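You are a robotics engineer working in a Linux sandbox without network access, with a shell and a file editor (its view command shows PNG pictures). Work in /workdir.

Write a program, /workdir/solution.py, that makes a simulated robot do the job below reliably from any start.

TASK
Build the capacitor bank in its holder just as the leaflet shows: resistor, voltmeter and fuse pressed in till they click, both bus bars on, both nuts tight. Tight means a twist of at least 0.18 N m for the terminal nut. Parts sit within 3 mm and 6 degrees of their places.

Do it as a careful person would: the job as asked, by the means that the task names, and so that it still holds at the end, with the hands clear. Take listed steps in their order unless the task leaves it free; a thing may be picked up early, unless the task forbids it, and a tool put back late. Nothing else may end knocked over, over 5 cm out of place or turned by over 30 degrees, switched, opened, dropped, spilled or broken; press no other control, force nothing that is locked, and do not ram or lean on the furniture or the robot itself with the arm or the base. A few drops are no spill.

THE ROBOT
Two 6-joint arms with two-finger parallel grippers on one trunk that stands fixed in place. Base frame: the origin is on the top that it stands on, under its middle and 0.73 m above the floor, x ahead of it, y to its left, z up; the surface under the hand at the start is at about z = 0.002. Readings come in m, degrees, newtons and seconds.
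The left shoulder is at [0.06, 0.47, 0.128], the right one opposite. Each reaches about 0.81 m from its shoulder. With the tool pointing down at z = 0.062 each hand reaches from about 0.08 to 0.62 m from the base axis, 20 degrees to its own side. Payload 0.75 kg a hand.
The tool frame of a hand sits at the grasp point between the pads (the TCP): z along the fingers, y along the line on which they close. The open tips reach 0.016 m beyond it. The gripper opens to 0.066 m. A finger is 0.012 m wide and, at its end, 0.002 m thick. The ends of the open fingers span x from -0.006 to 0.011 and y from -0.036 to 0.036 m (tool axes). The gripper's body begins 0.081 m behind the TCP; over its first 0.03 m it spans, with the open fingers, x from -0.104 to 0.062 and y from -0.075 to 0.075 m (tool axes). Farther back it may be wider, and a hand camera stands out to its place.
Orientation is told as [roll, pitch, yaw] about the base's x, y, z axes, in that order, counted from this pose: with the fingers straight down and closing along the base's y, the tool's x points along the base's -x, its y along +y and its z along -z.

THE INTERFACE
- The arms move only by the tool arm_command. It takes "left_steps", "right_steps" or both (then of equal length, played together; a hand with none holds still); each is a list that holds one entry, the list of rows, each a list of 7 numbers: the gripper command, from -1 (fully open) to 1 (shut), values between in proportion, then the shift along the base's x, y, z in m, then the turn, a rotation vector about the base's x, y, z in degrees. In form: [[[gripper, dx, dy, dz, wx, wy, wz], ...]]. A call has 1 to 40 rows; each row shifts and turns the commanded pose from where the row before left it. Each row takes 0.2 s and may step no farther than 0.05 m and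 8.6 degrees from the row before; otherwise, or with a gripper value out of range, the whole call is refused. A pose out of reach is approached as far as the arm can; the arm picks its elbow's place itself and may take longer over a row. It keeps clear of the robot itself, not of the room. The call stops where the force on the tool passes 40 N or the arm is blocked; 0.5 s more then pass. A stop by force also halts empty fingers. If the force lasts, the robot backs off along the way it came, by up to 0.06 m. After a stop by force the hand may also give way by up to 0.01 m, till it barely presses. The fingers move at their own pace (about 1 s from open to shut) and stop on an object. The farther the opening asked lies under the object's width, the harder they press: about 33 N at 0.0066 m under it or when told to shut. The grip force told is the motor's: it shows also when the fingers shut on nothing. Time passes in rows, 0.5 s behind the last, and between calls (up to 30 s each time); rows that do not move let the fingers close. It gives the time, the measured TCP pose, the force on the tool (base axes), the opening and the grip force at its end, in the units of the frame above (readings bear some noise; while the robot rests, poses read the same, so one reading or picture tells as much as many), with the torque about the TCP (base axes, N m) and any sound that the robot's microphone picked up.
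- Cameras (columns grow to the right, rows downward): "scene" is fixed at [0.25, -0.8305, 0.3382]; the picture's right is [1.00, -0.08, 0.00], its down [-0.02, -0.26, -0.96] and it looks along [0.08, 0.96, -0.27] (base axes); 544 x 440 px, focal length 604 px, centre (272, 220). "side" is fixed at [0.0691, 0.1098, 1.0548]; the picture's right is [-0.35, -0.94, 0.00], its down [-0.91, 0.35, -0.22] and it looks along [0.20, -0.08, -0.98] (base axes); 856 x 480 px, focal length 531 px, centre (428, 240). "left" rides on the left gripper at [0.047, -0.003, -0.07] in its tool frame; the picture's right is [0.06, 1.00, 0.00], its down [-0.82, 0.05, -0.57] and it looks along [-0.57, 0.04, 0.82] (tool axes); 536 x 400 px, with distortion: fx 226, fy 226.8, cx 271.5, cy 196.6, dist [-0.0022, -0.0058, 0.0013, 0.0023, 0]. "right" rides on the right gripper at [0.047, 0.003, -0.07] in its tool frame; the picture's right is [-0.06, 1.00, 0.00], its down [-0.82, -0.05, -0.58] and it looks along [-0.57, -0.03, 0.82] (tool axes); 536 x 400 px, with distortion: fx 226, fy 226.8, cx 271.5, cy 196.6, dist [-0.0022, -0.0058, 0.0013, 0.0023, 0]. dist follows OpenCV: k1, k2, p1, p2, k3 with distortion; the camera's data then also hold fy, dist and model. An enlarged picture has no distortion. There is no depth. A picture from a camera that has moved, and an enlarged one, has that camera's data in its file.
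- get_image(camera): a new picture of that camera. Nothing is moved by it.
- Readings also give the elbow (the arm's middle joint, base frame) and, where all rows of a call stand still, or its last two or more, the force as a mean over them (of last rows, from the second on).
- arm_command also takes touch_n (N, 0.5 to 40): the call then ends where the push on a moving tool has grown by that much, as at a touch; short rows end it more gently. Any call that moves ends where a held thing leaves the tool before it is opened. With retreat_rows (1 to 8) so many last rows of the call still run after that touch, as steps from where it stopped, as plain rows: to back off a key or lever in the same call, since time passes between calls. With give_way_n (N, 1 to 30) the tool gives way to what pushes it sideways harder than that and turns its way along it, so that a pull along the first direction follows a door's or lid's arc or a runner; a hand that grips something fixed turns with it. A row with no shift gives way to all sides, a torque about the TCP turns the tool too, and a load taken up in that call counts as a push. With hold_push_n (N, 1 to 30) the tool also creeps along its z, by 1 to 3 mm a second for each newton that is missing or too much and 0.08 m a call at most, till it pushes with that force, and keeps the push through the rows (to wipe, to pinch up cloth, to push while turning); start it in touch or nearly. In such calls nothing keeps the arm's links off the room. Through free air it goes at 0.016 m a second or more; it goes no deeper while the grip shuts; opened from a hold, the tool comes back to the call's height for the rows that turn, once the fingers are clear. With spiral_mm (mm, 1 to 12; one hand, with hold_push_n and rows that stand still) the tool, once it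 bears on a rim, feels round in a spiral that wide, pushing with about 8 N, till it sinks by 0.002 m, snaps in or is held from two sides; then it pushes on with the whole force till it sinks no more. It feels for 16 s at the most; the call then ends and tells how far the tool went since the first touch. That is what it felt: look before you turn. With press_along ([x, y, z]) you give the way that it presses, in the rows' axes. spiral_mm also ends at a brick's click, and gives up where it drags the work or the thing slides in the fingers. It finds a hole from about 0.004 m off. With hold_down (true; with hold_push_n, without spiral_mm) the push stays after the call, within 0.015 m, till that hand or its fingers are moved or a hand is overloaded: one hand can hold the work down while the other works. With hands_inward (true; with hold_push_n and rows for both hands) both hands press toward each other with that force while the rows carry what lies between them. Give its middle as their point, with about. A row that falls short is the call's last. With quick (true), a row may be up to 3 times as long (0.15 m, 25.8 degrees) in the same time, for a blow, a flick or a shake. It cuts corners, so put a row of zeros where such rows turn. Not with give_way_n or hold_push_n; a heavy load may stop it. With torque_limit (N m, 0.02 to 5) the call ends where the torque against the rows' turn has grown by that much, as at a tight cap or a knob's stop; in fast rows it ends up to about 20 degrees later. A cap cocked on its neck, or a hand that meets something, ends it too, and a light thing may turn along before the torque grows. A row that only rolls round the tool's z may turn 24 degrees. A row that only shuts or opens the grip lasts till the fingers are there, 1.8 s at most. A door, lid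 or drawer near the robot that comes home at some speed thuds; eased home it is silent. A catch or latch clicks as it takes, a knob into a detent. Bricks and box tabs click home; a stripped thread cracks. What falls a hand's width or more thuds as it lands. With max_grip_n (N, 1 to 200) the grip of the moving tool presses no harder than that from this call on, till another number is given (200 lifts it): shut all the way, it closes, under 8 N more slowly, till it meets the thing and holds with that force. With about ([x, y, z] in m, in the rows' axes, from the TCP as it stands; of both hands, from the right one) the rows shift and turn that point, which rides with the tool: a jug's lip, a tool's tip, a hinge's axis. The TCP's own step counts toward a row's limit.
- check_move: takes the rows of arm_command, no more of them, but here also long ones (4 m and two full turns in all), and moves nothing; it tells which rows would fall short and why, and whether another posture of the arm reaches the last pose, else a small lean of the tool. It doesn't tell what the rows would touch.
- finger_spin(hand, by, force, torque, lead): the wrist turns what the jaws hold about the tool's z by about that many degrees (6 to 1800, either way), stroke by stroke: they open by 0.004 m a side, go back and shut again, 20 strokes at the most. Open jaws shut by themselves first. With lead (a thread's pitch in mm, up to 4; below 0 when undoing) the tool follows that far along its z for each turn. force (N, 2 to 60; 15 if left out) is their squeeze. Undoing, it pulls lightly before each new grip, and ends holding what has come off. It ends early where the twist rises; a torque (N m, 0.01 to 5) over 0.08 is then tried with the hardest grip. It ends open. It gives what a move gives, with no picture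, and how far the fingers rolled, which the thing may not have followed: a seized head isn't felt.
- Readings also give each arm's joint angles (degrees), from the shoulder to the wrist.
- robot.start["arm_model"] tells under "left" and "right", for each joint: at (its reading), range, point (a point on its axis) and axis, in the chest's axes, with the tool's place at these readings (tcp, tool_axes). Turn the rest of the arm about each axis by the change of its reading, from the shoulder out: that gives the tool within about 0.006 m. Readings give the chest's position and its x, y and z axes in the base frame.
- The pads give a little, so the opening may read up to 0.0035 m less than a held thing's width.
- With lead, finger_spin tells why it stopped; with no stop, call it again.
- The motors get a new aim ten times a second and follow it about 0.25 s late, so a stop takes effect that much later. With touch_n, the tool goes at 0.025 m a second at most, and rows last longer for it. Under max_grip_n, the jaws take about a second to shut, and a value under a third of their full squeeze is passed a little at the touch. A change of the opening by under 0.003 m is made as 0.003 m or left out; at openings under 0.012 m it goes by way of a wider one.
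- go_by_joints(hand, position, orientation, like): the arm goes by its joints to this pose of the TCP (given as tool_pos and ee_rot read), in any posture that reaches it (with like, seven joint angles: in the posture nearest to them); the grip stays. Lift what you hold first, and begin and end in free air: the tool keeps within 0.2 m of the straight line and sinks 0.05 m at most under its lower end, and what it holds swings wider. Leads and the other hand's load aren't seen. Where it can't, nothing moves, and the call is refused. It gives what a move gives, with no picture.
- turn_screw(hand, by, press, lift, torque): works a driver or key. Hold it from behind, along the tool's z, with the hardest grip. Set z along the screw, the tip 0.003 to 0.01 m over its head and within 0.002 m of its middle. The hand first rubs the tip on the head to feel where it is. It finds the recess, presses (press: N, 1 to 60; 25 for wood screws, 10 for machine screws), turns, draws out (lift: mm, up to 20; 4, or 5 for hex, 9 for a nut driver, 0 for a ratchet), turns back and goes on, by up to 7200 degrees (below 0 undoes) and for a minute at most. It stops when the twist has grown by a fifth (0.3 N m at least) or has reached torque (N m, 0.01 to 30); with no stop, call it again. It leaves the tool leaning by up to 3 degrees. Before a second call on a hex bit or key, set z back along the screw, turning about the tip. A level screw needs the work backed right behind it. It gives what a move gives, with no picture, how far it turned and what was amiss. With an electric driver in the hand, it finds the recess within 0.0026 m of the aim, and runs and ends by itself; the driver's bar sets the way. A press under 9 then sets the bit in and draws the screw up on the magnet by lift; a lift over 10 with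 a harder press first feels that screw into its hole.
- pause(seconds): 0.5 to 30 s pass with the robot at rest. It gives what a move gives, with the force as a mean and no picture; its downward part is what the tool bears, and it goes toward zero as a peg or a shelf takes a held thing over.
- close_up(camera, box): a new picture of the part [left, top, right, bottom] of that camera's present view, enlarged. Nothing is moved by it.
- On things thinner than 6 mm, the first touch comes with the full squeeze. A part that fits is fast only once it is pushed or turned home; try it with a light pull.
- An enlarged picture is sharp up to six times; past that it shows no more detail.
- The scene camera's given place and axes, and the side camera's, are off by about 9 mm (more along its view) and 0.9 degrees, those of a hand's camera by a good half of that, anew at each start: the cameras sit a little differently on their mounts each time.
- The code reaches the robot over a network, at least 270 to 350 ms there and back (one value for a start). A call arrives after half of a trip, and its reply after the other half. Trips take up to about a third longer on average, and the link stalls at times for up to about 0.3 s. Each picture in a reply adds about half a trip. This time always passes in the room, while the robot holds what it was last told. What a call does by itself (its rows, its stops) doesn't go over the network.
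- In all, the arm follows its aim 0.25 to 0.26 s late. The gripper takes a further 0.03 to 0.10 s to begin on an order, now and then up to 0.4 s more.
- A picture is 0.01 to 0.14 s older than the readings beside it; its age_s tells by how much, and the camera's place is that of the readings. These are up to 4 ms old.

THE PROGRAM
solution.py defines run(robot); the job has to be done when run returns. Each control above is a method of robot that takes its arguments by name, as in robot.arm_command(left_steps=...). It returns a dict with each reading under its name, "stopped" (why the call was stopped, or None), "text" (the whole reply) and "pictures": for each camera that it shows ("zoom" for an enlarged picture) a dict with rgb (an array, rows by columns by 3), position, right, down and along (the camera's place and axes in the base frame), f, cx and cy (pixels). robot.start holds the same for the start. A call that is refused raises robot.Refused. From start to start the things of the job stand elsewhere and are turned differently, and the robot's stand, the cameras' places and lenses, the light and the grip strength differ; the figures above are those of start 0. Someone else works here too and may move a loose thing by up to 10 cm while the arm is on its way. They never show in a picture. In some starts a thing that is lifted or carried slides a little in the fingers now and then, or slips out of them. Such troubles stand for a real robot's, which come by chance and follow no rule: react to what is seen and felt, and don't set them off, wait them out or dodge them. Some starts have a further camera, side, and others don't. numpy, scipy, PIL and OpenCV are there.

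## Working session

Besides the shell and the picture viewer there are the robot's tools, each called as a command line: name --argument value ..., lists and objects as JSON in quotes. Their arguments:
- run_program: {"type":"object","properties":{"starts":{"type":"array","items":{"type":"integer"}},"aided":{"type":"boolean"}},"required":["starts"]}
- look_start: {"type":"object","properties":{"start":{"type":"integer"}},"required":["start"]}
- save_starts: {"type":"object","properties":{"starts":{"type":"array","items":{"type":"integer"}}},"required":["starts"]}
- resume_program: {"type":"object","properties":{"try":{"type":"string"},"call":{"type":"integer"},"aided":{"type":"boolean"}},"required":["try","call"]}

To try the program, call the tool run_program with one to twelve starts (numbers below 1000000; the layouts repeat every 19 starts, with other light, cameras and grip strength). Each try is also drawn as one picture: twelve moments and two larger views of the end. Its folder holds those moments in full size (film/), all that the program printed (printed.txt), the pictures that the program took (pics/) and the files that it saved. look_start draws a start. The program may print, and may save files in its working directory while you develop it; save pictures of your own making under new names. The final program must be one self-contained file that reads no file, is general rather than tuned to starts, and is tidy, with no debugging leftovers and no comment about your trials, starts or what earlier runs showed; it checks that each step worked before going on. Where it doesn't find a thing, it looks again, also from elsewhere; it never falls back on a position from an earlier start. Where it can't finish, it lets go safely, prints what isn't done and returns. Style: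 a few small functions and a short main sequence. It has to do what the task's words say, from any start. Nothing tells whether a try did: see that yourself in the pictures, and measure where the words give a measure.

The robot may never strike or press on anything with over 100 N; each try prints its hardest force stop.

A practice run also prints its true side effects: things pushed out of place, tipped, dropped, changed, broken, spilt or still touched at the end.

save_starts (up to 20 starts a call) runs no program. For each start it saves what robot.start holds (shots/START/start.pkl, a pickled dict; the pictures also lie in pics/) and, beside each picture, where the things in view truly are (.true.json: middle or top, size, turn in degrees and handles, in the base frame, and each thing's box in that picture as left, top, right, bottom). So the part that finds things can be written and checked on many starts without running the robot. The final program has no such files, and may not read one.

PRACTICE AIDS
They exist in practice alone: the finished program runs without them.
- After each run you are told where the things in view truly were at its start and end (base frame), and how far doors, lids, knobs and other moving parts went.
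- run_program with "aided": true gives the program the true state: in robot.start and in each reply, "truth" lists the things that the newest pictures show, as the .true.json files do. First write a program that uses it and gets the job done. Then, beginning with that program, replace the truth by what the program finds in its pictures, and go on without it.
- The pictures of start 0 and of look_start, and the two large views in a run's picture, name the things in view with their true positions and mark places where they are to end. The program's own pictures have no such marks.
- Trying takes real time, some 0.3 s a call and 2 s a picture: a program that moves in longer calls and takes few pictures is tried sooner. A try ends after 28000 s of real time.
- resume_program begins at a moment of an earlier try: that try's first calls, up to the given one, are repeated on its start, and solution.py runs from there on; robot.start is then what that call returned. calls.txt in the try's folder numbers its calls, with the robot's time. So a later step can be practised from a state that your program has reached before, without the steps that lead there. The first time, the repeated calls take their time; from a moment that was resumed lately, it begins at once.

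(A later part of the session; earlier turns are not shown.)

run_program --starts '[210,211,212,213,214,215,216,217,218,219,220,224]' --aided true

```text
start 210: the program ran to its end; ended at 2319 s after 1062 calls; force stops 0; side effects: none; picture: runs/033_start210/film.png
truly, at the start (base frame, m): can capacitor middle [0.189, -0.075, 0.036], turned -161.0 degrees; can capacitor middle [0.477, 0.074, 0.037], turned 73.0 degrees; can capacitor middle [0.458, 0.191, 0.037], turned -19.0 degrees; can capacitor middle [0.544, 0.244, 0.035], turned 162.0 degrees; red bus bar middle [0.079, -0.194, 0.014], turned 95.0 degrees; black bus bar middle [0.207, 0.191, 0.016], turned 74.0 degrees; terminal nut middle [0.259, -0.232, 0.011], turned -79.0 degrees; terminal nut middle [0.378, -0.243, 0.011], turned -77.0 degrees; voltmeter middle [0.258, -0.074, 0.014], turned 62.0 degrees; bleed resistor middle [0.209, 0.025, 0.01], turned -17.0 degrees; fuse cartridge middle [0.472, -0.002, 0.011], turned 109.0 degrees; brass spacer middle [0.265, -0.42, 0.015], turned -90.0 degrees; thrust collar middle [0.335, -0.42, 0.007], turned -90.0 degrees; leaflet middle [0.626, -0.063, 0.133], turned -92.0 degrees; thumb nut middle [0.405, -0.42, 0.011], turned -90.0 degrees; green stator coil middle [0.335, -0.485, 0.013], turned -40.0 degrees
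truly, at the end (base frame, m): can capacitor middle [0.369, -0.121, 0.045], turned -90.0 degrees; can capacitor middle [0.369, -0.067, 0.045], turned -90.0 degrees; can capacitor middle [0.369, 0.041, 0.045], turned -89.0 degrees; can capacitor middle [0.369, -0.013, 0.045], turned -88.0 degrees; red bus bar middle [0.383, -0.066, 0.087], turned -90.0 degrees; black bus bar middle [0.362, -0.013, 0.087], turned 90.0 degrees; terminal nut middle [0.382, -0.175, 0.085], turned -5.0 degrees; terminal nut middle [0.362, 0.095, 0.085], turned -26.0 degrees; voltmeter middle [0.314, -0.04, 0.022], turned -90.0 degrees; bleed resistor middle [0.314, 0.045, 0.021], turned -90.0 degrees; fuse cartridge middle [0.314, -0.125, 0.026], turned -61.0 degrees; clamp nut middle [0.306, 0.58, 0.074], turned -90.0 degrees; clamp bridge middle [0.26, 0.58, 0.072], turned -90.0 degrees; clamp nut middle [0.214, 0.58, 0.074], turned -90.0 degrees; green stator coil middle [0.335, -0.485, 0.013], turned -40.0 degrees; burnt coil middle [0.26, 0.58, 0.035], turned -90.0 degrees
induced drop resistor
trying again: induced drop
induced drop voltmeter
trying again: induced drop
induced drop fuse
trying again: induced drop
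trying again: something is in the hand's way
trying again: the red bar is not where it was
induced drop nut
trying again: induced drop
The capacitor bank is built.

start 211: the program ran to its end; ended at 1898 s after 920 calls; force stops 0; side effects: none; picture: runs/033_start211/film.png
truly, at the start (base frame, m): can capacitor middle [0.113, 0.009, 0.035], turned 173.0 degrees; can capacitor middle [0.157, 0.135, 0.035], turned -119.0 degrees; can capacitor middle [0.559, 0.283, 0.035], turned 47.0 degrees; can capacitor middle [0.354, 0.266, 0.037], turned -54.0 degrees; red bus bar middle [0.174, -0.162, 0.015], turned 107.0 degrees; black bus bar middle [0.231, 0.166, 0.016], turned 98.0 degrees; terminal nut middle [0.317, -0.163, 0.011], turned -119.0 degrees; terminal nut middle [0.429, -0.141, 0.011], turned 155.0 degrees; voltmeter middle [0.353, -0.259, 0.014], turned 171.0 degrees; bleed resistor middle [0.472, 0.084, 0.01], turned 120.0 degrees; fuse cartridge middle [0.402, -0.194, 0.011], turned 176.0 degrees; brass spacer middle [0.265, -0.37, 0.015], turned -90.0 degrees; thrust collar middle [0.335, -0.37, 0.007], turned -90.0 degrees; thumb nut middle [0.405, -0.37, 0.011], turned -90.0 degrees; green stator coil middle [0.335, -0.435, 0.013], turned -40.0 degrees; green stator coil middle [0.265, -0.435, 0.013], turned 110.0 degrees
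truly, at the end (base frame, m): can capacitor middle [0.369, -0.071, 0.045], turned -90.0 degrees; can capacitor middle [0.369, -0.017, 0.045], turned -90.0 degrees; can capacitor middle [0.369, 0.037, 0.045], turned -90.0 degrees; can capacitor middle [0.369, 0.091, 0.045], turned -90.0 degrees; red bus bar middle [0.382, -0.017, 0.087], turned -90.0 degrees; black bus bar middle [0.362, 0.037, 0.087], turned 90.0 degrees; terminal nut middle [0.362, 0.145, 0.085], turned -63.0 degrees; terminal nut middle [0.382, -0.125, 0.085], turned 59.0 degrees; voltmeter middle [0.314, 0.01, 0.022], turned -90.0 degrees; bleed resistor middle [0.314, 0.095, 0.021], turned -90.0 degrees; fuse cartridge middle [0.314, -0.075, 0.026], turned -96.0 degrees; clamp nut middle [0.306, 0.63, 0.074], turned -90.0 degrees; green stator coil middle [0.335, -0.435, 0.013], turned -40.0 degrees; white stator coil middle [0.335, -0.505, 0.013], turned 160.0 degrees; clamp bridge middle [0.26, 0.63, 0.072], turned -90.0 degrees; green stator coil middle [0.265, -0.435, 0.013], turned 110.0 degrees
induced drop resistor
trying again: induced drop
induced drop voltmeter
trying again: induced drop
trying again: the voltmeter is not where it was
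induced drop fuse
trying again: induced drop
induced drop red bar
trying again: induced drop
The capacitor bank is built.

start 212: the program ran to its end; ended at 1723 s after 809 calls; force stops 0; side effects: none; picture: runs/033_start212/film.png
truly, at the start (base frame, m): can capacitor middle [0.464, -0.061, 0.037], turned -163.0 degrees; can capacitor middle [0.307, 0.267, 0.037], turned -130.0 degrees; can capacitor middle [0.385, 0.211, 0.037], turned 114.0 degrees; can capacitor middle [0.095, 0.025, 0.035], turned 18.0 degrees; red bus bar middle [0.453, -0.267, 0.016], turned 83.0 degrees; black bus bar middle [0.473, 0.112, 0.016], turned -84.0 degrees; terminal nut middle [0.216, -0.309, 0.011], turned 130.0 degrees; terminal nut middle [0.069, -0.17, 0.009], turned -108.0 degrees; voltmeter middle [0.202, -0.172, 0.014], turned -61.0 degrees; bleed resistor middle [0.235, -0.029, 0.01], turned -73.0 degrees; fuse cartridge middle [0.376, -0.291, 0.011], turned -164.0 degrees; clamp nut middle [0.306, 0.58, 0.074], turned -90.0 degrees; leaflet middle [0.493, 0.6, 0.133], turned -90.0 degrees; clamp bridge middle [0.26, 0.58, 0.072], turned -90.0 degrees; thumb nut middle [0.405, -0.42, 0.011], turned -90.0 degrees; thrust collar middle [0.335, -0.42, 0.007], turned -90.0 degrees
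truly, at the end (base frame, m): can capacitor middle [0.369, -0.121, 0.045], turned -89.0 degrees; can capacitor middle [0.369, -0.013, 0.045], turned -90.0 degrees; can capacitor middle [0.369, 0.041, 0.045], turned -90.0 degrees; can capacitor middle [0.369, -0.067, 0.045], turned -90.0 degrees; red bus bar middle [0.383, -0.066, 0.087], turned -90.0 degrees; black bus bar middle [0.361, -0.012, 0.087], turned 90.0 degrees; terminal nut middle [0.382, -0.175, 0.085], turned -144.0 degrees; terminal nut middle [0.362, 0.095, 0.085], turned 95.0 degrees; voltmeter middle [0.314, -0.04, 0.022], turned -90.0 degrees; bleed resistor middle [0.314, 0.045, 0.021], turned -90.0 degrees; fuse cartridge middle [0.315, -0.125, 0.026], turned 55.0 degrees; clamp nut middle [0.306, 0.58, 0.074], turned -90.0 degrees; clamp bridge middle [0.26, 0.58, 0.072], turned -90.0 degrees; clamp nut middle [0.214, 0.58, 0.074], turned -90.0 degrees; green stator coil middle [0.335, -0.485, 0.013], turned -40.0 degrees; green stator coil middle [0.265, -0.485, 0.013], turned 110.0 degrees
induced drop fuse
trying again: induced drop
trying again: the fuse is not where it was
induced drop nut
trying again: induced drop
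The capacitor bank is built.

start 213: the program ran to its end; ended at 2143 s after 1029 calls; force stops 0; side effects: none; picture: runs/033_start213/film.png
truly, at the start (base frame, m): can capacitor middle [0.484, -0.155, 0.037], turned -89.0 degrees; can capacitor middle [0.445, 0.048, 0.037], turned 150.0 degrees; can capacitor middle [0.44, 0.168, 0.037], turned 146.0 degrees; can capacitor middle [0.152, 0.126, 0.035], turned -65.0 degrees; red bus bar middle [0.252, -0.338, 0.016], turned 91.0 degrees; black bus bar middle [0.117, -0.202, 0.014], turned 123.0 degrees; terminal nut middle [0.455, -0.321, 0.011], turned 178.0 degrees; terminal nut middle [0.36, -0.315, 0.011], turned -86.0 degrees; voltmeter middle [0.469, -0.46, 0.014], turned 173.0 degrees; bleed resistor middle [0.466, -0.066, 0.01], turned -26.0 degrees; fuse cartridge middle [0.48, -0.373, 0.011], turned 177.0 degrees; leaflet middle [0.494, 0.5, 0.133], turned -90.0 degrees; clamp nut middle [0.306, 0.48, 0.074], turned -90.0 degrees; clamp bridge middle [0.26, 0.48, 0.072], turned -90.0 degrees; clamp nut middle [0.214, 0.48, 0.074], turned -90.0 degrees; burnt coil middle [0.26, 0.48, 0.035], turned -90.0 degrees
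truly, at the end (base frame, m): can capacitor middle [0.369, -0.113, 0.045], turned -90.0 degrees; can capacitor middle [0.369, -0.221, 0.045], turned -90.0 degrees; can capacitor middle [0.369, -0.059, 0.045], turned -91.0 degrees; can capacitor middle [0.369, -0.167, 0.045], turned -91.0 degrees; red bus bar middle [0.383, -0.167, 0.087], turned -90.0 degrees; black bus bar middle [0.362, -0.112, 0.087], turned 90.0 degrees; terminal nut middle [0.382, -0.275, 0.085], turned 110.0 degrees; terminal nut middle [0.362, -0.005, 0.085], turned -64.0 degrees; voltmeter middle [0.314, -0.14, 0.022], turned -90.0 degrees; bleed resistor middle [0.314, -0.055, 0.021], turned -90.0 degrees; fuse cartridge middle [0.314, -0.225, 0.027], turned -165.0 degrees; clamp nut middle [0.306, 0.48, 0.074], turned -90.0 degrees; clamp bridge middle [0.26, 0.48, 0.072], turned -90.0 degrees; clamp nut middle [0.214, 0.48, 0.074], turned -90.0 degrees; burnt coil middle [0.26, 0.48, 0.035], turned -90.0 degrees; leaflet middle [0.494, 0.5, 0.133], turned -90.0 degrees
induced drop resistor
trying again: induced drop
trying again: the resistor is not where it was
induced drop voltmeter
trying again: induced drop
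induced drop fuse
trying again: induced drop
induced drop black bar
trying again: induced drop
trying again: the right hand was stopped on its way (stopped in row 17 (right hand): the held thing left the tool; the commanded pose is now the measured one)
The capacitor bank is built.

start 214: the program ran to its end; ended at 1459 s after 542 calls; force stops 0; side effects: none; picture: runs/033_start214/film.png
truly, at the start (base frame, m): can capacitor middle [0.222, -0.033, 0.037], turned 80.0 degrees; can capacitor middle [0.377, 0.302, 0.037], turned 18.0 degrees; can capacitor middle [0.308, 0.221, 0.037], turned 136.0 degrees; can capacitor middle [0.46, 0.307, 0.037], turned -47.0 degrees; red bus bar middle [0.119, -0.135, 0.015], turned 27.0 degrees; black bus bar middle [0.102, 0.116, 0.015], turned 10.0 degrees; terminal nut middle [0.472, 0.028, 0.011], turned -104.0 degrees; terminal nut middle [0.434, -0.308, 0.011], turned -134.0 degrees; voltmeter middle [0.276, -0.237, 0.014], turned 1.0 degrees; bleed resistor middle [0.459, -0.033, 0.01], turned 147.0 degrees; fuse cartridge middle [0.445, 0.116, 0.011], turned 69.0 degrees; leaflet middle [0.616, -0.07, 0.133], turned -92.0 degrees; thrust collar middle [0.335, -0.37, 0.007], turned -90.0 degrees; brass spacer middle [0.265, -0.37, 0.015], turned -90.0 degrees; thumb nut middle [0.405, -0.37, 0.011], turned -90.0 degrees; green stator coil middle [0.335, -0.435, 0.013], turned -40.0 degrees
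truly, at the end (base frame, m): can capacitor middle [0.215, -0.026, 0.037], turned 88.0 degrees; can capacitor middle [0.377, 0.302, 0.037], turned 18.0 degrees; can capacitor middle [0.308, 0.221, 0.037], turned 136.0 degrees; can capacitor middle [0.46, 0.307, 0.037], turned -47.0 degrees; red bus bar middle [0.119, -0.136, 0.015], turned 27.0 degrees; black bus bar middle [0.102, 0.116, 0.015], turned 10.0 degrees; terminal nut middle [0.472, 0.028, 0.011], turned -104.0 degrees; terminal nut middle [0.434, -0.308, 0.011], turned -134.0 degrees; voltmeter middle [0.314, 0.01, 0.022], turned -90.0 degrees; bleed resistor middle [0.314, 0.095, 0.021], turned -90.0 degrees; fuse cartridge middle [0.376, 0.04, 0.019], turned 39.0 degrees; clamp nut middle [0.306, 0.63, 0.074], turned -90.0 degrees; white stator coil middle [0.335, -0.505, 0.013], turned 160.0 degrees; green stator coil middle [0.335, -0.435, 0.013], turned -40.0 degrees; yellow stator coil middle [0.265, -0.505, 0.013], turned -90.0 degrees; green stator coil middle [0.265, -0.435, 0.013], turned 110.0 degrees
induced drop resistor
trying again: induced drop
trying again: the voltmeter is not where it was
induced drop fuse
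trying again: induced drop
trying again: something is in the hand's way
trying again: something is in the hand's way
trying again: something is in the hand's way
trying again: the fuse is not seen in the hand
trying again: something is in the hand's way
trying again: something is in the hand's way
trying again: something is in the hand's way
trying again: the fingers missed the fuse
trying again: something is in the hand's way
trying again: something is in the hand's way
trying again: something is in the hand's way
trying again: the fingers missed the fuse
trying again: something is in the hand's way
trying again: something is in the hand's way
trying again: something is in the hand's way
Stopped, as the fuse could not be fitted. Not fitted: fuse, can, can, can, can, black bar, red bar, nut, nut

start 215: the program ran to its end; ended at 1970 s after 938 calls; force stops 0; side effects: none; picture: runs/033_start215/film.png
truly, at the start (base frame, m): can capacitor middle [0.438, 0.292, 0.037], turned -121.0 degrees; can capacitor middle [0.468, 0.039, 0.037], turned -82.0 degrees; can capacitor middle [0.216, 0.277, 0.037], turned 80.0 degrees; can capacitor middle [0.13, 0.197, 0.035], turned 105.0 degrees; red bus bar middle [0.128, -0.142, 0.015], turned 130.0 degrees; black bus bar middle [0.119, 0.097, 0.015], turned -165.0 degrees; terminal nut middle [0.273, -0.017, 0.011], turned -93.0 degrees; terminal nut middle [0.24, -0.365, 0.01], turned -166.0 degrees; voltmeter middle [0.458, -0.374, 0.014], turned 70.0 degrees; bleed resistor middle [0.398, -0.252, 0.01], turned -180.0 degrees; fuse cartridge middle [0.443, -0.186, 0.011], turned 94.0 degrees; leaflet middle [0.622, -0.022, 0.133], turned -92.0 degrees; brass spacer middle [0.265, -0.42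, 0.015], turned -90.0 degrees; thrust collar middle [0.335, -0.42, 0.007], turned -90.0 degrees; thumb nut middle [0.405, -0.42, 0.011], turned -90.0 degrees; green stator coil middle [0.335, -0.485, 0.013], turned -40.0 degrees
truly, at the end (base frame, m): can capacitor middle [0.369, -0.067, 0.045], turned -91.0 degrees; can capacitor middle [0.369, -0.013, 0.045], turned -90.0 degrees; can capacitor middle [0.369, 0.041, 0.045], turned -90.0 degrees; can capacitor middle [0.369, -0.121, 0.045], turned -89.0 degrees; red bus bar middle [0.383, -0.066, 0.087], turned -90.0 degrees; black bus bar middle [0.362, -0.014, 0.087], turned 90.0 degrees; terminal nut middle [0.382, -0.175, 0.085], turned -38.0 degrees; terminal nut middle [0.362, 0.095, 0.085], turned 52.0 degrees; voltmeter middle [0.314, -0.04, 0.022], turned -90.0 degrees; bleed resistor middle [0.314, 0.045, 0.021], turned -90.0 degrees; fuse cartridge middle [0.314, -0.124, 0.026], turned -15.0 degrees; clamp nut middle [0.306, 0.58, 0.074], turned -90.0 degrees; clamp bridge middle [0.26, 0.58, 0.072], turned -90.0 degrees; clamp nut middle [0.214, 0.58, 0.074], turned -90.0 degrees; green stator coil middle [0.335, -0.485, 0.013], turned -40.0 degrees; green stator coil middle [0.265, -0.485, 0.013], turned 110.0 degrees
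induced drop resistor
trying again: induced drop
trying again: the can is not where it was
induced drop black bar
trying again: induced drop
induced drop red bar
trying again: induced drop
The capacitor bank is built.

start 216: the program ran to its end; ended at 1701 s after 837 calls; force stops 0; side effects: none; picture: runs/033_start216/film.png
truly, at the start (base frame, m): can capacitor middle [0.432, 0.32, 0.037], turned 116.0 degrees; can capacitor middle [0.407, 0.419, 0.035], turned 160.0 degrees; can capacitor middle [0.199, 0.176, 0.037], turned 108.0 degrees; can capacitor middle [0.467, 0.208, 0.037], turned 101.0 degrees; red bus bar middle [0.176, -0.095, 0.015], turned 167.0 degrees; black bus bar middle [0.237, 0.334, 0.016], turned 131.0 degrees; terminal nut middle [0.462, 0.041, 0.011], turned 9.0 degrees; terminal nut middle [0.371, -0.145, 0.011], turned -17.0 degrees; voltmeter middle [0.323, -0.229, 0.014], turned -73.0 degrees; bleed resistor middle [0.42, -0.174, 0.01], turned -88.0 degrees; fuse cartridge middle [0.116, 0.095, 0.009], turned -137.0 degrees; brass spacer middle [0.265, -0.32, 0.015], turned -90.0 degrees; thrust collar middle [0.335, -0.32, 0.007], turned -90.0 degrees; thumb nut middle [0.405, -0.32, 0.011], turned -90.0 degrees; green stator coil middle [0.265, -0.385, 0.013], turned 110.0 degrees; green stator coil middle [0.335, -0.385, 0.013], turned -40.0 degrees
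truly, at the end (base frame, m): can capacitor middle [0.369, 0.141, 0.045], turned -90.0 degrees; can capacitor middle [0.369, -0.021, 0.045], turned -90.0 degrees; can capacitor middle [0.369, 0.033, 0.045], turned -90.0 degrees; can capacitor middle [0.369, 0.087, 0.045], turned -90.0 degrees; red bus bar middle [0.383, 0.034, 0.087], turned -90.0 degrees; black bus bar middle [0.362, 0.087, 0.087], turned 90.0 degrees; terminal nut middle [0.362, 0.195, 0.085], turned 33.0 degrees; terminal nut middle [0.382, -0.075, 0.085], turned -11.0 degrees; voltmeter middle [0.314, 0.06, 0.022], turned -90.0 degrees; bleed resistor middle [0.314, 0.145, 0.021], turned -90.0 degrees; fuse cartridge middle [0.314, -0.025, 0.026], turned -53.0 degrees; white stator coil middle [0.335, -0.455, 0.013], turned 160.0 degrees; yellow stator coil middle [0.265, -0.455, 0.013], turned -90.0 degrees; white stator coil middle [0.405, -0.455, 0.013], turned 10.0 degrees; green stator coil middle [0.335, -0.385, 0.013], turned -40.0 degrees; green stator coil middle [0.265, -0.385, 0.013], turned 110.0 degrees
trying again: the can is not seen in the hand
induced drop red bar
trying again: induced drop
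trying again: the left hand was stopped on its way (stopped in row 18 (left hand): the held thing left the tool; the commanded pose is now the measured one)
The capacitor bank is built.

start 217: the program ran to its end; ended at 1916 s after 972 calls; force stops 0; side effects: none; picture: runs/033_start217/film.png
truly, at the start (base frame, m): can capacitor middle [0.456, 0.079, 0.037], turned 174.0 degrees; can capacitor middle [0.237, 0.186, 0.037], turned 55.0 degrees; can capacitor middle [0.414, 0.263, 0.037], turned 119.0 degrees; can capacitor middle [0.469, 0.189, 0.037], turned 0.0 degrees; red bus bar middle [0.155, -0.025, 0.014], turned -91.0 degrees; black bus bar middle [0.128, 0.243, 0.014], turned -95.0 degrees; terminal nut middle [0.216, -0.083, 0.011], turned 178.0 degrees; terminal nut middle [0.381, -0.268, 0.01], turned 114.0 degrees; voltmeter middle [0.481, -0.046, 0.014], turned -66.0 degrees; bleed resistor middle [0.215, 0.03, 0.01], turned 100.0 degrees; fuse cartridge middle [0.401, -0.158, 0.011], turned -106.0 degrees; brass spacer middle [0.265, -0.32, 0.015], turned -90.0 degrees; thrust collar middle [0.335, -0.32, 0.007], turned -90.0 degrees; thumb nut middle [0.405, -0.32, 0.011], turned -90.0 degrees; leaflet middle [0.625, 0.067, 0.133], turned -89.0 degrees; green stator coil middle [0.335, -0.385, 0.013], turned -40.0 degrees
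truly, at the end (base frame, m): can capacitor middle [0.369, -0.021, 0.045], turned -89.0 degrees; can capacitor middle [0.369, 0.033, 0.045], turned -90.0 degrees; can capacitor middle [0.369, 0.141, 0.045], turned -90.0 degrees; can capacitor middle [0.369, 0.087, 0.045], turned -90.0 degrees; red bus bar middle [0.383, 0.033, 0.087], turned -90.0 degrees; black bus bar middle [0.363, 0.087, 0.087], turned 90.0 degrees; terminal nut middle [0.362, 0.195, 0.085], turned 160.0 degrees; terminal nut middle [0.382, -0.075, 0.085], turned -132.0 degrees; voltmeter middle [0.314, 0.06, 0.022], turned -90.0 degrees; bleed resistor middle [0.314, 0.145, 0.021], turned -90.0 degrees; fuse cartridge middle [0.314, -0.025, 0.026], turned -36.0 degrees; white stator coil middle [0.335, -0.455, 0.013], turned 160.0 degrees; yellow stator coil middle [0.265, -0.455, 0.013], turned -90.0 degrees; green stator coil middle [0.335, -0.385, 0.013], turned -40.0 degrees; white stator coil middle [0.405, -0.455, 0.013], turned 10.0 degrees; green stator coil middle [0.265, -0.385, 0.013], turned 110.0 degrees
induced drop black bar
trying again: induced drop
induced drop red bar
trying again: induced drop
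induced drop nut
trying again: induced drop
trying again: the nut has turned in the fingers
The capacitor bank is built.

start 218: the program ran to its end; ended at 2750 s after 1339 calls; force stops 2, the hardest at 44 N; side effects: none; picture: runs/033_start218/film.png
truly, at the start (base frame, m): can capacitor middle [0.396, 0.24, 0.037], turned -13.0 degrees; can capacitor middle [0.146, 0.192, 0.035], turned -110.0 degrees; can capacitor middle [0.448, 0.143, 0.037], turned 87.0 degrees; can capacitor middle [0.232, 0.357, 0.037], turned 140.0 degrees; red bus bar middle [0.491, -0.311, 0.016], turned -3.0 degrees; black bus bar middle [0.289, 0.182, 0.016], turned 69.0 degrees; terminal nut middle [0.16, -0.161, 0.009], turned -167.0 degrees; terminal nut middle [0.452, -0.002, 0.011], turned -34.0 degrees; voltmeter middle [0.224, -0.289, 0.014], turned 157.0 degrees; bleed resistor middle [0.465, -0.162, 0.01], turned 16.0 degrees; fuse cartridge middle [0.475, -0.075, 0.011], turned 29.0 degrees; leaflet middle [0.624, -0.042, 0.133], turned -91.0 degrees; brass spacer middle [0.265, -0.42, 0.015], turned -90.0 degrees; thrust collar middle [0.335, -0.42, 0.007], turned -90.0 degrees; thumb nut middle [0.405, -0.42, 0.011], turned -90.0 degrees; green stator coil middle [0.335, -0.485, 0.013], turned -40.0 degrees
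truly, at the end (base frame, m): can capacitor middle [0.369, -0.013, 0.045], turned -91.0 degrees; can capacitor middle [0.369, -0.121, 0.045], turned -90.0 degrees; can capacitor middle [0.369, 0.041, 0.045], turned -90.0 degrees; can capacitor middle [0.369, -0.067, 0.045], turned -90.0 degrees; red bus bar middle [0.383, -0.067, 0.087], turned -90.0 degrees; black bus bar middle [0.362, -0.012, 0.087], turned 90.0 degrees; terminal nut middle [0.382, -0.175, 0.085], turned -83.0 degrees; terminal nut middle [0.362, 0.095, 0.085], turned -84.0 degrees; voltmeter middle [0.314, -0.04, 0.022], turned -90.0 degrees; bleed resistor middle [0.314, 0.045, 0.021], turned -90.0 degrees; fuse cartridge middle [0.314, -0.125, 0.026], turned 122.0 degrees; clamp nut middle [0.306, 0.58, 0.074], turned -90.0 degrees; clamp bridge middle [0.26, 0.58, 0.072], turned -90.0 degrees; clamp nut middle [0.214, 0.58, 0.074], turned -90.0 degrees; green stator coil middle [0.335, -0.485, 0.013], turned -40.0 degrees; green stator coil middle [0.265, -0.485, 0.013], turned 110.0 degrees
induced drop voltmeter
trying again: induced drop
induced drop fuse
trying again: induced drop
trying again: the can is not seen in the hand
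trying again: the left hand was stopped on its way (stopped in row 4 (left hand): the held thing left the tool; the commanded pose is now the measured one)
trying again: the left hand was stopped on its way (stopped in row 7 (left hand): the force on the tool passed its limit at 43 N (the readings are from after the stop); the commanded pose is now the measured one)
induced drop black bar
trying again: induced drop
trying again: the left hand was stopped on its way (stopped in row 7 (left hand): the force on the tool passed its limit at 44 N (the readings are from after the stop); the commanded pose is now the measured one)
induced drop red bar
trying again: induced drop
trying again: the right hand was stopped on its way (stopped in row 6 (right hand): the held thing left the tool; the commanded pose is now the measured one)
The capacitor bank is built.

start 219: the program ran to its end; ended at 1674 s after 821 calls; force stops 0; side effects: none; picture: runs/033_start219/film.png
truly, at the start (base frame, m): can capacitor middle [0.33, 0.267, 0.037], turned -60.0 degrees; can capacitor middle [0.117, 0.33, 0.035], turned 8.0 degrees; can capacitor middle [0.249, 0.198, 0.037], turned -117.0 degrees; can capacitor middle [0.132, 0.242, 0.035], turned 14.0 degrees; red bus bar middle [0.261, -0.026, 0.016], turned -87.0 degrees; black bus bar middle [0.161, -0.057, 0.014], turned 75.0 degrees; terminal nut middle [0.459, 0.125, 0.011], turned 131.0 degrees; terminal nut middle [0.358, -0.147, 0.011], turned 82.0 degrees; voltmeter middle [0.458, -0.093, 0.014], turned 130.0 degrees; bleed resistor middle [0.481, -0.221, 0.01], turned 34.0 degrees; fuse cartridge middle [0.267, -0.26, 0.011], turned -91.0 degrees; thrust collar middle [0.335, -0.32,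 0.007], turned -90.0 degrees; brass spacer middle [0.265, -0.32, 0.015], turned -90.0 degrees; thumb nut middle [0.405, -0.32, 0.011], turned -90.0 degrees; leaflet middle [0.622, 0.091, 0.133], turned -92.0 degrees; green stator coil middle [0.335, -0.385, 0.013], turned -40.0 degrees
truly, at the end (base frame, m): can capacitor middle [0.369, 0.141, 0.045], turned -90.0 degrees; can capacitor middle [0.369, -0.021, 0.045], turned -91.0 degrees; can capacitor middle [0.369, 0.087, 0.045], turned -90.0 degrees; can capacitor middle [0.369, 0.033, 0.045], turned -90.0 degrees; red bus bar middle [0.383, 0.032, 0.087], turned -90.0 degrees; black bus bar middle [0.362, 0.086, 0.087], turned 90.0 degrees; terminal nut middle [0.362, 0.195, 0.085], turned 81.0 degrees; terminal nut middle [0.382, -0.075, 0.085], turned 103.0 degrees; voltmeter middle [0.314, 0.06, 0.022], turned -90.0 degrees; bleed resistor middle [0.314, 0.145, 0.021], turned -90.0 degrees; fuse cartridge middle [0.314, -0.024, 0.026], turned -87.0 degrees; white stator coil middle [0.335, -0.455, 0.013], turned 160.0 degrees; yellow stator coil middle [0.265, -0.455, 0.013], turned -90.0 degrees; white stator coil middle [0.405, -0.455, 0.013], turned 10.0 degrees; green stator coil middle [0.335, -0.385, 0.013], turned -40.0 degrees; clamp nut middle [0.306, 0.68, 0.074], turned -90.0 degrees
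induced drop resistor
trying again: induced drop
induced drop voltmeter
trying again: induced drop
induced drop fuse
trying again: induced drop
The capacitor bank is built.

start 220: the program ran to its end; ended at 2105 s after 1055 calls; force stops 1, the hardest at 50 N; side effects: none; picture: runs/033_start220/film.png
truly, at the start (base frame, m): can capacitor middle [0.333, 0.255, 0.037], turned -84.0 degrees; can capacitor middle [0.443, 0.182, 0.037], turned 138.0 degrees; can capacitor middle [0.091, 0.095, 0.035], turned 114.0 degrees; can capacitor middle [0.367, 0.169, 0.037], turned -119.0 degrees; red bus bar middle [0.156, -0.083, 0.015], turned -113.0 degrees; black bus bar middle [0.256, 0.064, 0.016], turned 91.0 degrees; terminal nut middle [0.179, -0.271, 0.009], turned -5.0 degrees; terminal nut middle [0.448, -0.035, 0.011], turned 15.0 degrees; voltmeter middle [0.371, -0.252, 0.014], turned -126.0 degrees; bleed resistor middle [0.489, -0.29, 0.01], turned -91.0 degrees; fuse cartridge middle [0.247, -0.16, 0.011], turned 67.0 degrees; brass spacer middle [0.265, -0.42, 0.015], turned -90.0 degrees; leaflet middle [0.623, 0.018, 0.133], turned -89.0 degrees; thrust collar middle [0.335, -0.42, 0.007], turned -90.0 degrees; thumb nut middle [0.405, -0.42, 0.011], turned -90.0 degrees; green stator coil middle [0.265, -0.485, 0.013], turned 110.0 degrees
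truly, at the end (base frame, m): can capacitor middle [0.369, -0.013, 0.045], turned -90.0 degrees; can capacitor middle [0.369, -0.067, 0.045], turned -90.0 degrees; can capacitor middle [0.369, -0.121, 0.045], turned -90.0 degrees; can capacitor middle [0.369, 0.041, 0.045], turned -90.0 degrees; red bus bar middle [0.382, -0.068, 0.087], turned -90.0 degrees; black bus bar middle [0.363, -0.013, 0.087], turned 90.0 degrees; terminal nut middle [0.362, 0.095, 0.085], turned 154.0 degrees; terminal nut middle [0.382, -0.175, 0.085], turned -38.0 degrees; voltmeter middle [0.314, -0.04, 0.022], turned -90.0 degrees; bleed resistor middle [0.314, 0.045, 0.022], turned -90.0 degrees; fuse cartridge middle [0.314, -0.125, 0.026], turned 36.0 degrees; clamp nut middle [0.306, 0.58, 0.074], turned -90.0 degrees; clamp bridge middle [0.26, 0.58, 0.072], turned -90.0 degrees; clamp nut middle [0.214, 0.58, 0.074], turned -90.0 degrees; green stator coil middle [0.335, -0.485, 0.013], turned -40.0 degrees; burnt coil middle [0.26, 0.58, 0.035], turned -90.0 degrees
induced drop resistor
trying again: induced drop
trying again: the right hand was stopped on its way (stopped in row 3 (right hand): the force on the tool passed its limit at 50 N (the readings are from after the stop); the commanded pose is now the measured one)
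induced drop black bar
trying again: induced drop
induced drop nut
trying again: induced drop
The capacitor bank is built.

start 224: the program ran to its end; ended at 1651 s after 689 calls; force stops 0; side effects: none; picture: runs/033_start224/film.png
truly, at the start (base frame, m): can capacitor middle [0.473, -0.173, 0.037], turned -63.0 degrees; can capacitor middle [0.239, 0.136, 0.037], turned 46.0 degrees; can capacitor middle [0.466, 0.152, 0.037], turned 61.0 degrees; can capacitor middle [0.557, 0.294, 0.035], turned 8.0 degrees; red bus bar middle [0.152, -0.236, 0.015], turned -152.0 degrees; black bus bar middle [0.235, 0.341, 0.016], turned 169.0 degrees; terminal nut middle [0.203, -0.355, 0.01], turned -43.0 degrees; terminal nut middle [0.376, -0.275, 0.011], turned -15.0 degrees; voltmeter middle [0.469, 0.061, 0.014], turned -60.0 degrees; bleed resistor middle [0.384, -0.229, 0.01], turned -3.0 degrees; fuse cartridge middle [0.265, 0.053, 0.011], turned -102.0 degrees; brass spacer middle [0.265, -0.42, 0.015], turned -90.0 degrees; thrust collar middle [0.335, -0.42, 0.007], turned -90.0 degrees; leaflet middle [0.627, -0.025, 0.133], turned -90.0 degrees; thumb nut middle [0.405, -0.42, 0.011], turned -90.0 degrees; green stator coil middle [0.265, -0.485, 0.013], turned 110.0 degrees
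truly, at the end (base frame, m): can capacitor middle [0.473, -0.173, 0.037], turned -63.0 degrees; can capacitor middle [0.239, 0.136, 0.037], turned 46.0 degrees; can capacitor middle [0.466, 0.152, 0.037], turned 61.0 degrees; can capacitor middle [0.557, 0.294, 0.035], turned 8.0 degrees; red bus bar middle [0.152, -0.236, 0.015], turned -152.0 degrees; black bus bar middle [0.235, 0.341, 0.016], turned 169.0 degrees; terminal nut middle [0.203, -0.355, 0.01], turned -43.0 degrees; terminal nut middle [0.376, -0.275, 0.011], turned -15.0 degrees; voltmeter middle [0.314, -0.04, 0.022], turned -90.0 degrees; bleed resistor middle [0.314, 0.045, 0.021], turned -90.0 degrees; fuse cartridge middle [0.151, -0.097, 0.016], turned 41.0 degrees; clamp nut middle [0.306, 0.58, 0.074], turned -90.0 degrees; clamp bridge middle [0.26, 0.58, 0.072], turned -90.0 degrees; clamp nut middle [0.214, 0.58, 0.074], turned -90.0 degrees; burnt coil middle [0.26, 0.58, 0.035], turned -90.0 degrees; green stator coil middle [0.335, -0.485, 0.013], turned -40.0 degrees
induced drop fuse
trying again: induced drop
Stopped, as the fuse could not be fitted. Not fitted: fuse, can, can, can, can, black bar, red bar, nut, nut
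```

```bash
cd /workdir && ls && ls src dev bak runs | head -120 && wc -l src/* solution.py
```

```text
bak
dev
pics
runs
shots
solution.py
src
start0
survey.py
bak:
solution_029.py
src_1126
src_1230
src_1245
src_1445
src_1450
src_1510
src_1630
src_1800
src_1830
src_2030

dev:
HH.pkl
P.pkl
PP.pkl
__pycache__
b0.py
b1.py
b2.py
b3.py
build.py
c1.py
c2.py
c3.py
c4.py
c5.py
calib.py
cams.py
coarse.py
core.py
data.py
dims.py
dims2.py
drops.py
drops2.py
ed.py
f1.py
f2.py
fing.py
fits.py
fr.py
harness.py
hcal.pkl
hcal.py
hcal2.py
hold.py
kin.pkl
kin0.py
kin1.pkl
kin1.py
kin2.py
kinlib.py
l2.py
lay.py
m1.py
m2.py
n1.py
n2.py
obs.pkl
p1.py
p10.py
p11.py
p12.py
p13.py
p14.py
p15.py
p16.py
p2.py
p3.py
p4.py
p5.py
p6.py
p7.py
p8.py
p9.py
parts.pkl
parts.py
pl.py
pl2.py
pobs.pkl
q1.py
q2.py
r1.py
r2.py
raw.py
replay.py
resume.txt
sheet.py
show.sh
sv.py
t_a.py
t_b.py
t_c.py
t_ctl.py
t_full.py
t_hand.py
t_n.py
t_n2.py
t_n3.py
t_noise.py
t_pull.py
t_survey.py
t_twist.py
truthpose.py
v.py
vp.py
x.py

runs:
002_start1
003_start4
004_start4
005_start4
007_start11
007_start2
007_start8
008_start13
008_start18
    79 src/s0_geometry.py
   119 src/s1_shapes.py
   199 src/s2_fit.py
    43 src/s3_kinematics.py
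   166 src/s4_arm.py
   122 src/s5_calibration.py
   211 src/s6_bench.py
    75 src/s7_planner.py
   269 src/s8_finder.py
   170 src/s9_handling.py
   197 src/sa_assembly.py
  1851 solution.py
  3501 total
```

```bash
cd /workdir && cat src/s9_handling.py
```

```text
# ---------------------------------------------------------------- picking up, carrying and setting down

TRAVEL_HEIGHT = 0.105
IN_HAND = np.array([(3 * MM, MM, 3 * MM), (2 * DEG, 4 * DEG, 2 * DEG)])
TIPS = PAD_TIP + lattice((-0.004, -0.01, 0), (0.004, 0.01, 0), 0.02)


class Lost(Trouble):
    """The part is not where it should be."""


def aloft(arm, tool, points):
    """Joint angles over this pose at which all these points of the tool are at the height for travel."""
    for _ in range(2):
        tool = raised(tool, max(TRAVEL_HEIGHT - carry(tool, points)[:, 2].min(), 0))
        joints = arm.reachable(tool)
        tool = tool_at(arm.shoulder, joints)
    return joints


def travel(bench, arm, end, points, without=None):
    """Go up, then over to these joint angles on the first way that keeps these points of the tool clear."""
    def room(way):
        joints = np.vstack([np.linspace(a, b, 12) for a, b in zip(way, way[1:])])
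        return clearance(carry(tool_at(arm.shoulder, joints), points), obstacles, most=0.015).min()

    park(bench.arms[arm is bench.arms[0]])
    start, obstacles = aloft(arm, arm.tool, points), bench.obstacles(without)
    higher = [arm.reachable(raised(tool_at(arm.shoulder, joints), 0.04)) for joints in (start, end)]
    ways = [[start, end], [start, *higher, end]]
    for x, y in ((0.28, 0.15), (0.24, 0.25), (0.3, 0.05)):
        turning = arm.reachable(pose((x, y * np.sign(arm.shoulder[1]), 0.18)) @ DOWN)
        ways.append([start, np.r_[turning[:5], start[5] + turning[0] - start[0]].clip(*arm.limits),
                     np.r_[turning[:5], end[5] + turning[0] - end[0]].clip(*arm.limits), end])
    arm.follow(max(ways, key=room), pace=0.03)


def come_down(arm, target, points, height):
    """Go to this height over the target, ending with a sinking elbow and the shoulder at rest."""
    arm.follow([arm.reachable(raised(target, height + 0.018)), arm.poised(target, points, height + 0.007),
                arm.poised(target, points, height)], rest=1, pace=0.012)
    arm.relax(slice(2))


def close_in(arm, target, points, height, within):
    """Go in short steps to this height over the target, till the points are lined up with it."""
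    short = 0
    for _ in range(9):
        beside, over = arm.miss(target, points)
        if short > 0.013 or -2 * MM < over - height < 1.5 * MM and beside < within:
            break
        short = max(short + arm.trim(raised(target, max(min(over, height), over - 0.004, height - MM)), points), 0)
    beside, over = arm.miss(target, points)
    if beside > 0.005 or over > height + 0.005:
        raise Trouble("something is in the hand's way")


def push(arm, target, points, effort, step):
    """Sink toward the target and past it till it clicks, or the hand has fallen short by the effort (m) in all."""
    clicks, short = arm.clicks, 0
    for _ in range(20):
        short = max(short + arm.trim(raised(target, max(arm.miss(target, points)[1] - step, -0.012)), points), 0)
        if short > effort or arm.clicks > clicks or arm.reply["stopped"]:
            break
    arm.relax()
    return arm.clicks > clicks


def look_at(bench, move):
    """Fit the part anew from where the hand is; returns whether it lies about as it was thought to."""
    arm, part, kind = move.arm, move.part, move.part.kind
    T, share = settle(arm.view(carry(part.pose, kind.surround)), kind, part.pose, bench.scene(part) + [arm.fingers()])
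    change = twist(pose(-kind.middle) @ inv(part.pose) @ T @ pose(kind.middle))
    is_unchanged = norm(change[:3]) < 0.008 and norm(change[3:]) < 45 * DEG
    if share < SEEN or kind.is_long and not is_unchanged:
        raise Lost(f"the {kind.name} is not where it was")
    part.pose = T
    return is_unchanged


def confirm(bench, move):
    if not look_at(bench, move):
        raise Trouble(f"the {move.part.kind.name} does not lie as it was thought to")


def grip(move):
    move.part.is_touched = True
    move.arm.set_opening(0)
    if abs(move.arm.opening + 0.001 - move.width) > 0.004:
        raise Lost(f"the fingers missed the {move.part.kind.name}")


def take(bench, move):
    """Look at the part twice on the way down, and grip it."""
    arm, part = move.arm, move.part
    hand = hand_points(arm.open_to(approach_opening(move.width)))
    travel(bench, arm, aloft(arm, part.pose @ move.grasp @ pose((0, 0, -0.07)), hand), hand, part)
    confirm(bench, move)
    arm.follow([arm.reachable(part.pose @ move.grasp @ pose((0, 0, -0.045)))])
    confirm(bench, move)
    target = part.pose @ move.grasp
    come_down(arm, target, TIPS, 0.007)
    close_in(arm, target, TIPS, 0, 1.3 * MM)
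    grip(move)
    part.held = inv(arm.tool) @ part.pose


def is_holding(move):
    return move.part.held is not None and move.arm.opening > move.width - 0.008


def check_hold(move):
    """See how the part lies in the fingers now; it can slide and turn along their faces."""
    arm, part, kind = move.arm, move.part, move.part.kind
    if not is_holding(move):
        raise Lost(f"the {kind.name} slipped out of the fingers")
    slid = twist(part.held @ move.grasp) * (1, 0, 1, 0, 1, 0)
    held = pose(slid[:3], slid[3:]) @ inv(move.grasp)
    view, spread = arm.view(carry(arm.tool @ held, kind.surround)), np.sqrt(IN_HAND ** 2 @ held[:3, :3] ** 2).ravel()
    faces = arm.tool @ pose(PAD_TIP / 2) @ ON_SIDE
    T, share = locate(view, kind.shape, arm.tool @ held, faces, 0.009, 20, spread, [arm.fingers()])
    if share < 0.45:
        raise Trouble(f"the {kind.name} is not seen in the hand")
    part.held = inv(arm.tool) @ T


def carry_to(bench, move, goal):
    arm, part = move.arm, move.part
    points = np.vstack([hand_points(arm.opening), carry(part.held, part.kind.bounds)])
    travel(bench, arm, aloft(arm, goal @ inv(part.held), points), points, part)


def bring(bench, move):
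    """Lift the part and carry it over its goal, with a look at it before and after."""
    move.arm.follow([move.arm.reachable(raised(move.arm.tool, 0.025))], pace=0.01)
    check_hold(move)
    carry_to(bench, move, move.goal)
    check_hold(move)


def let_go(move):
    """Open the fingers, unless they are shut on nothing, and draw back."""
    arm, part = move.arm, move.part
    if part.held is not None:
        part.pose, part.held = arm.tool @ part.held, None
    if arm.opening > 0.003:
        arm.set_opening(min(move.width + 0.01, FULL_OPENING))
    arm.follow([arm.reachable(arm.tool @ pose((0, 0, -0.045)))], pace=0.012)


def set_down(move, goal):
    arm, part = move.arm, move.part
    target, points = goal @ inv(part.held), carry(part.held, part.kind.bounds)
    come_down(arm, target, points, 0.012)
    close_in(arm, target, points, 0.004, 0.004)
    push(arm, target, points, 0.006, 0.0035)
    let_go(move)


def put_back(bench, move):
    """Lower the part onto the spot that it came from, feeling for the table, since it may have slid far."""
    arm, part = move.arm, move.part
    target, points = part.pose @ inv(part.held), carry(part.held, part.kind.bounds)
    arm.relax()
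    if arm.miss(target, points)[0] > 0.025 or arm.miss(target, points)[1] > 0.04:
        carry_to(bench, move, part.pose)
        come_down(arm, target, points, 0.03)
    push(arm, target, points, 0.007, 0.0035)
```

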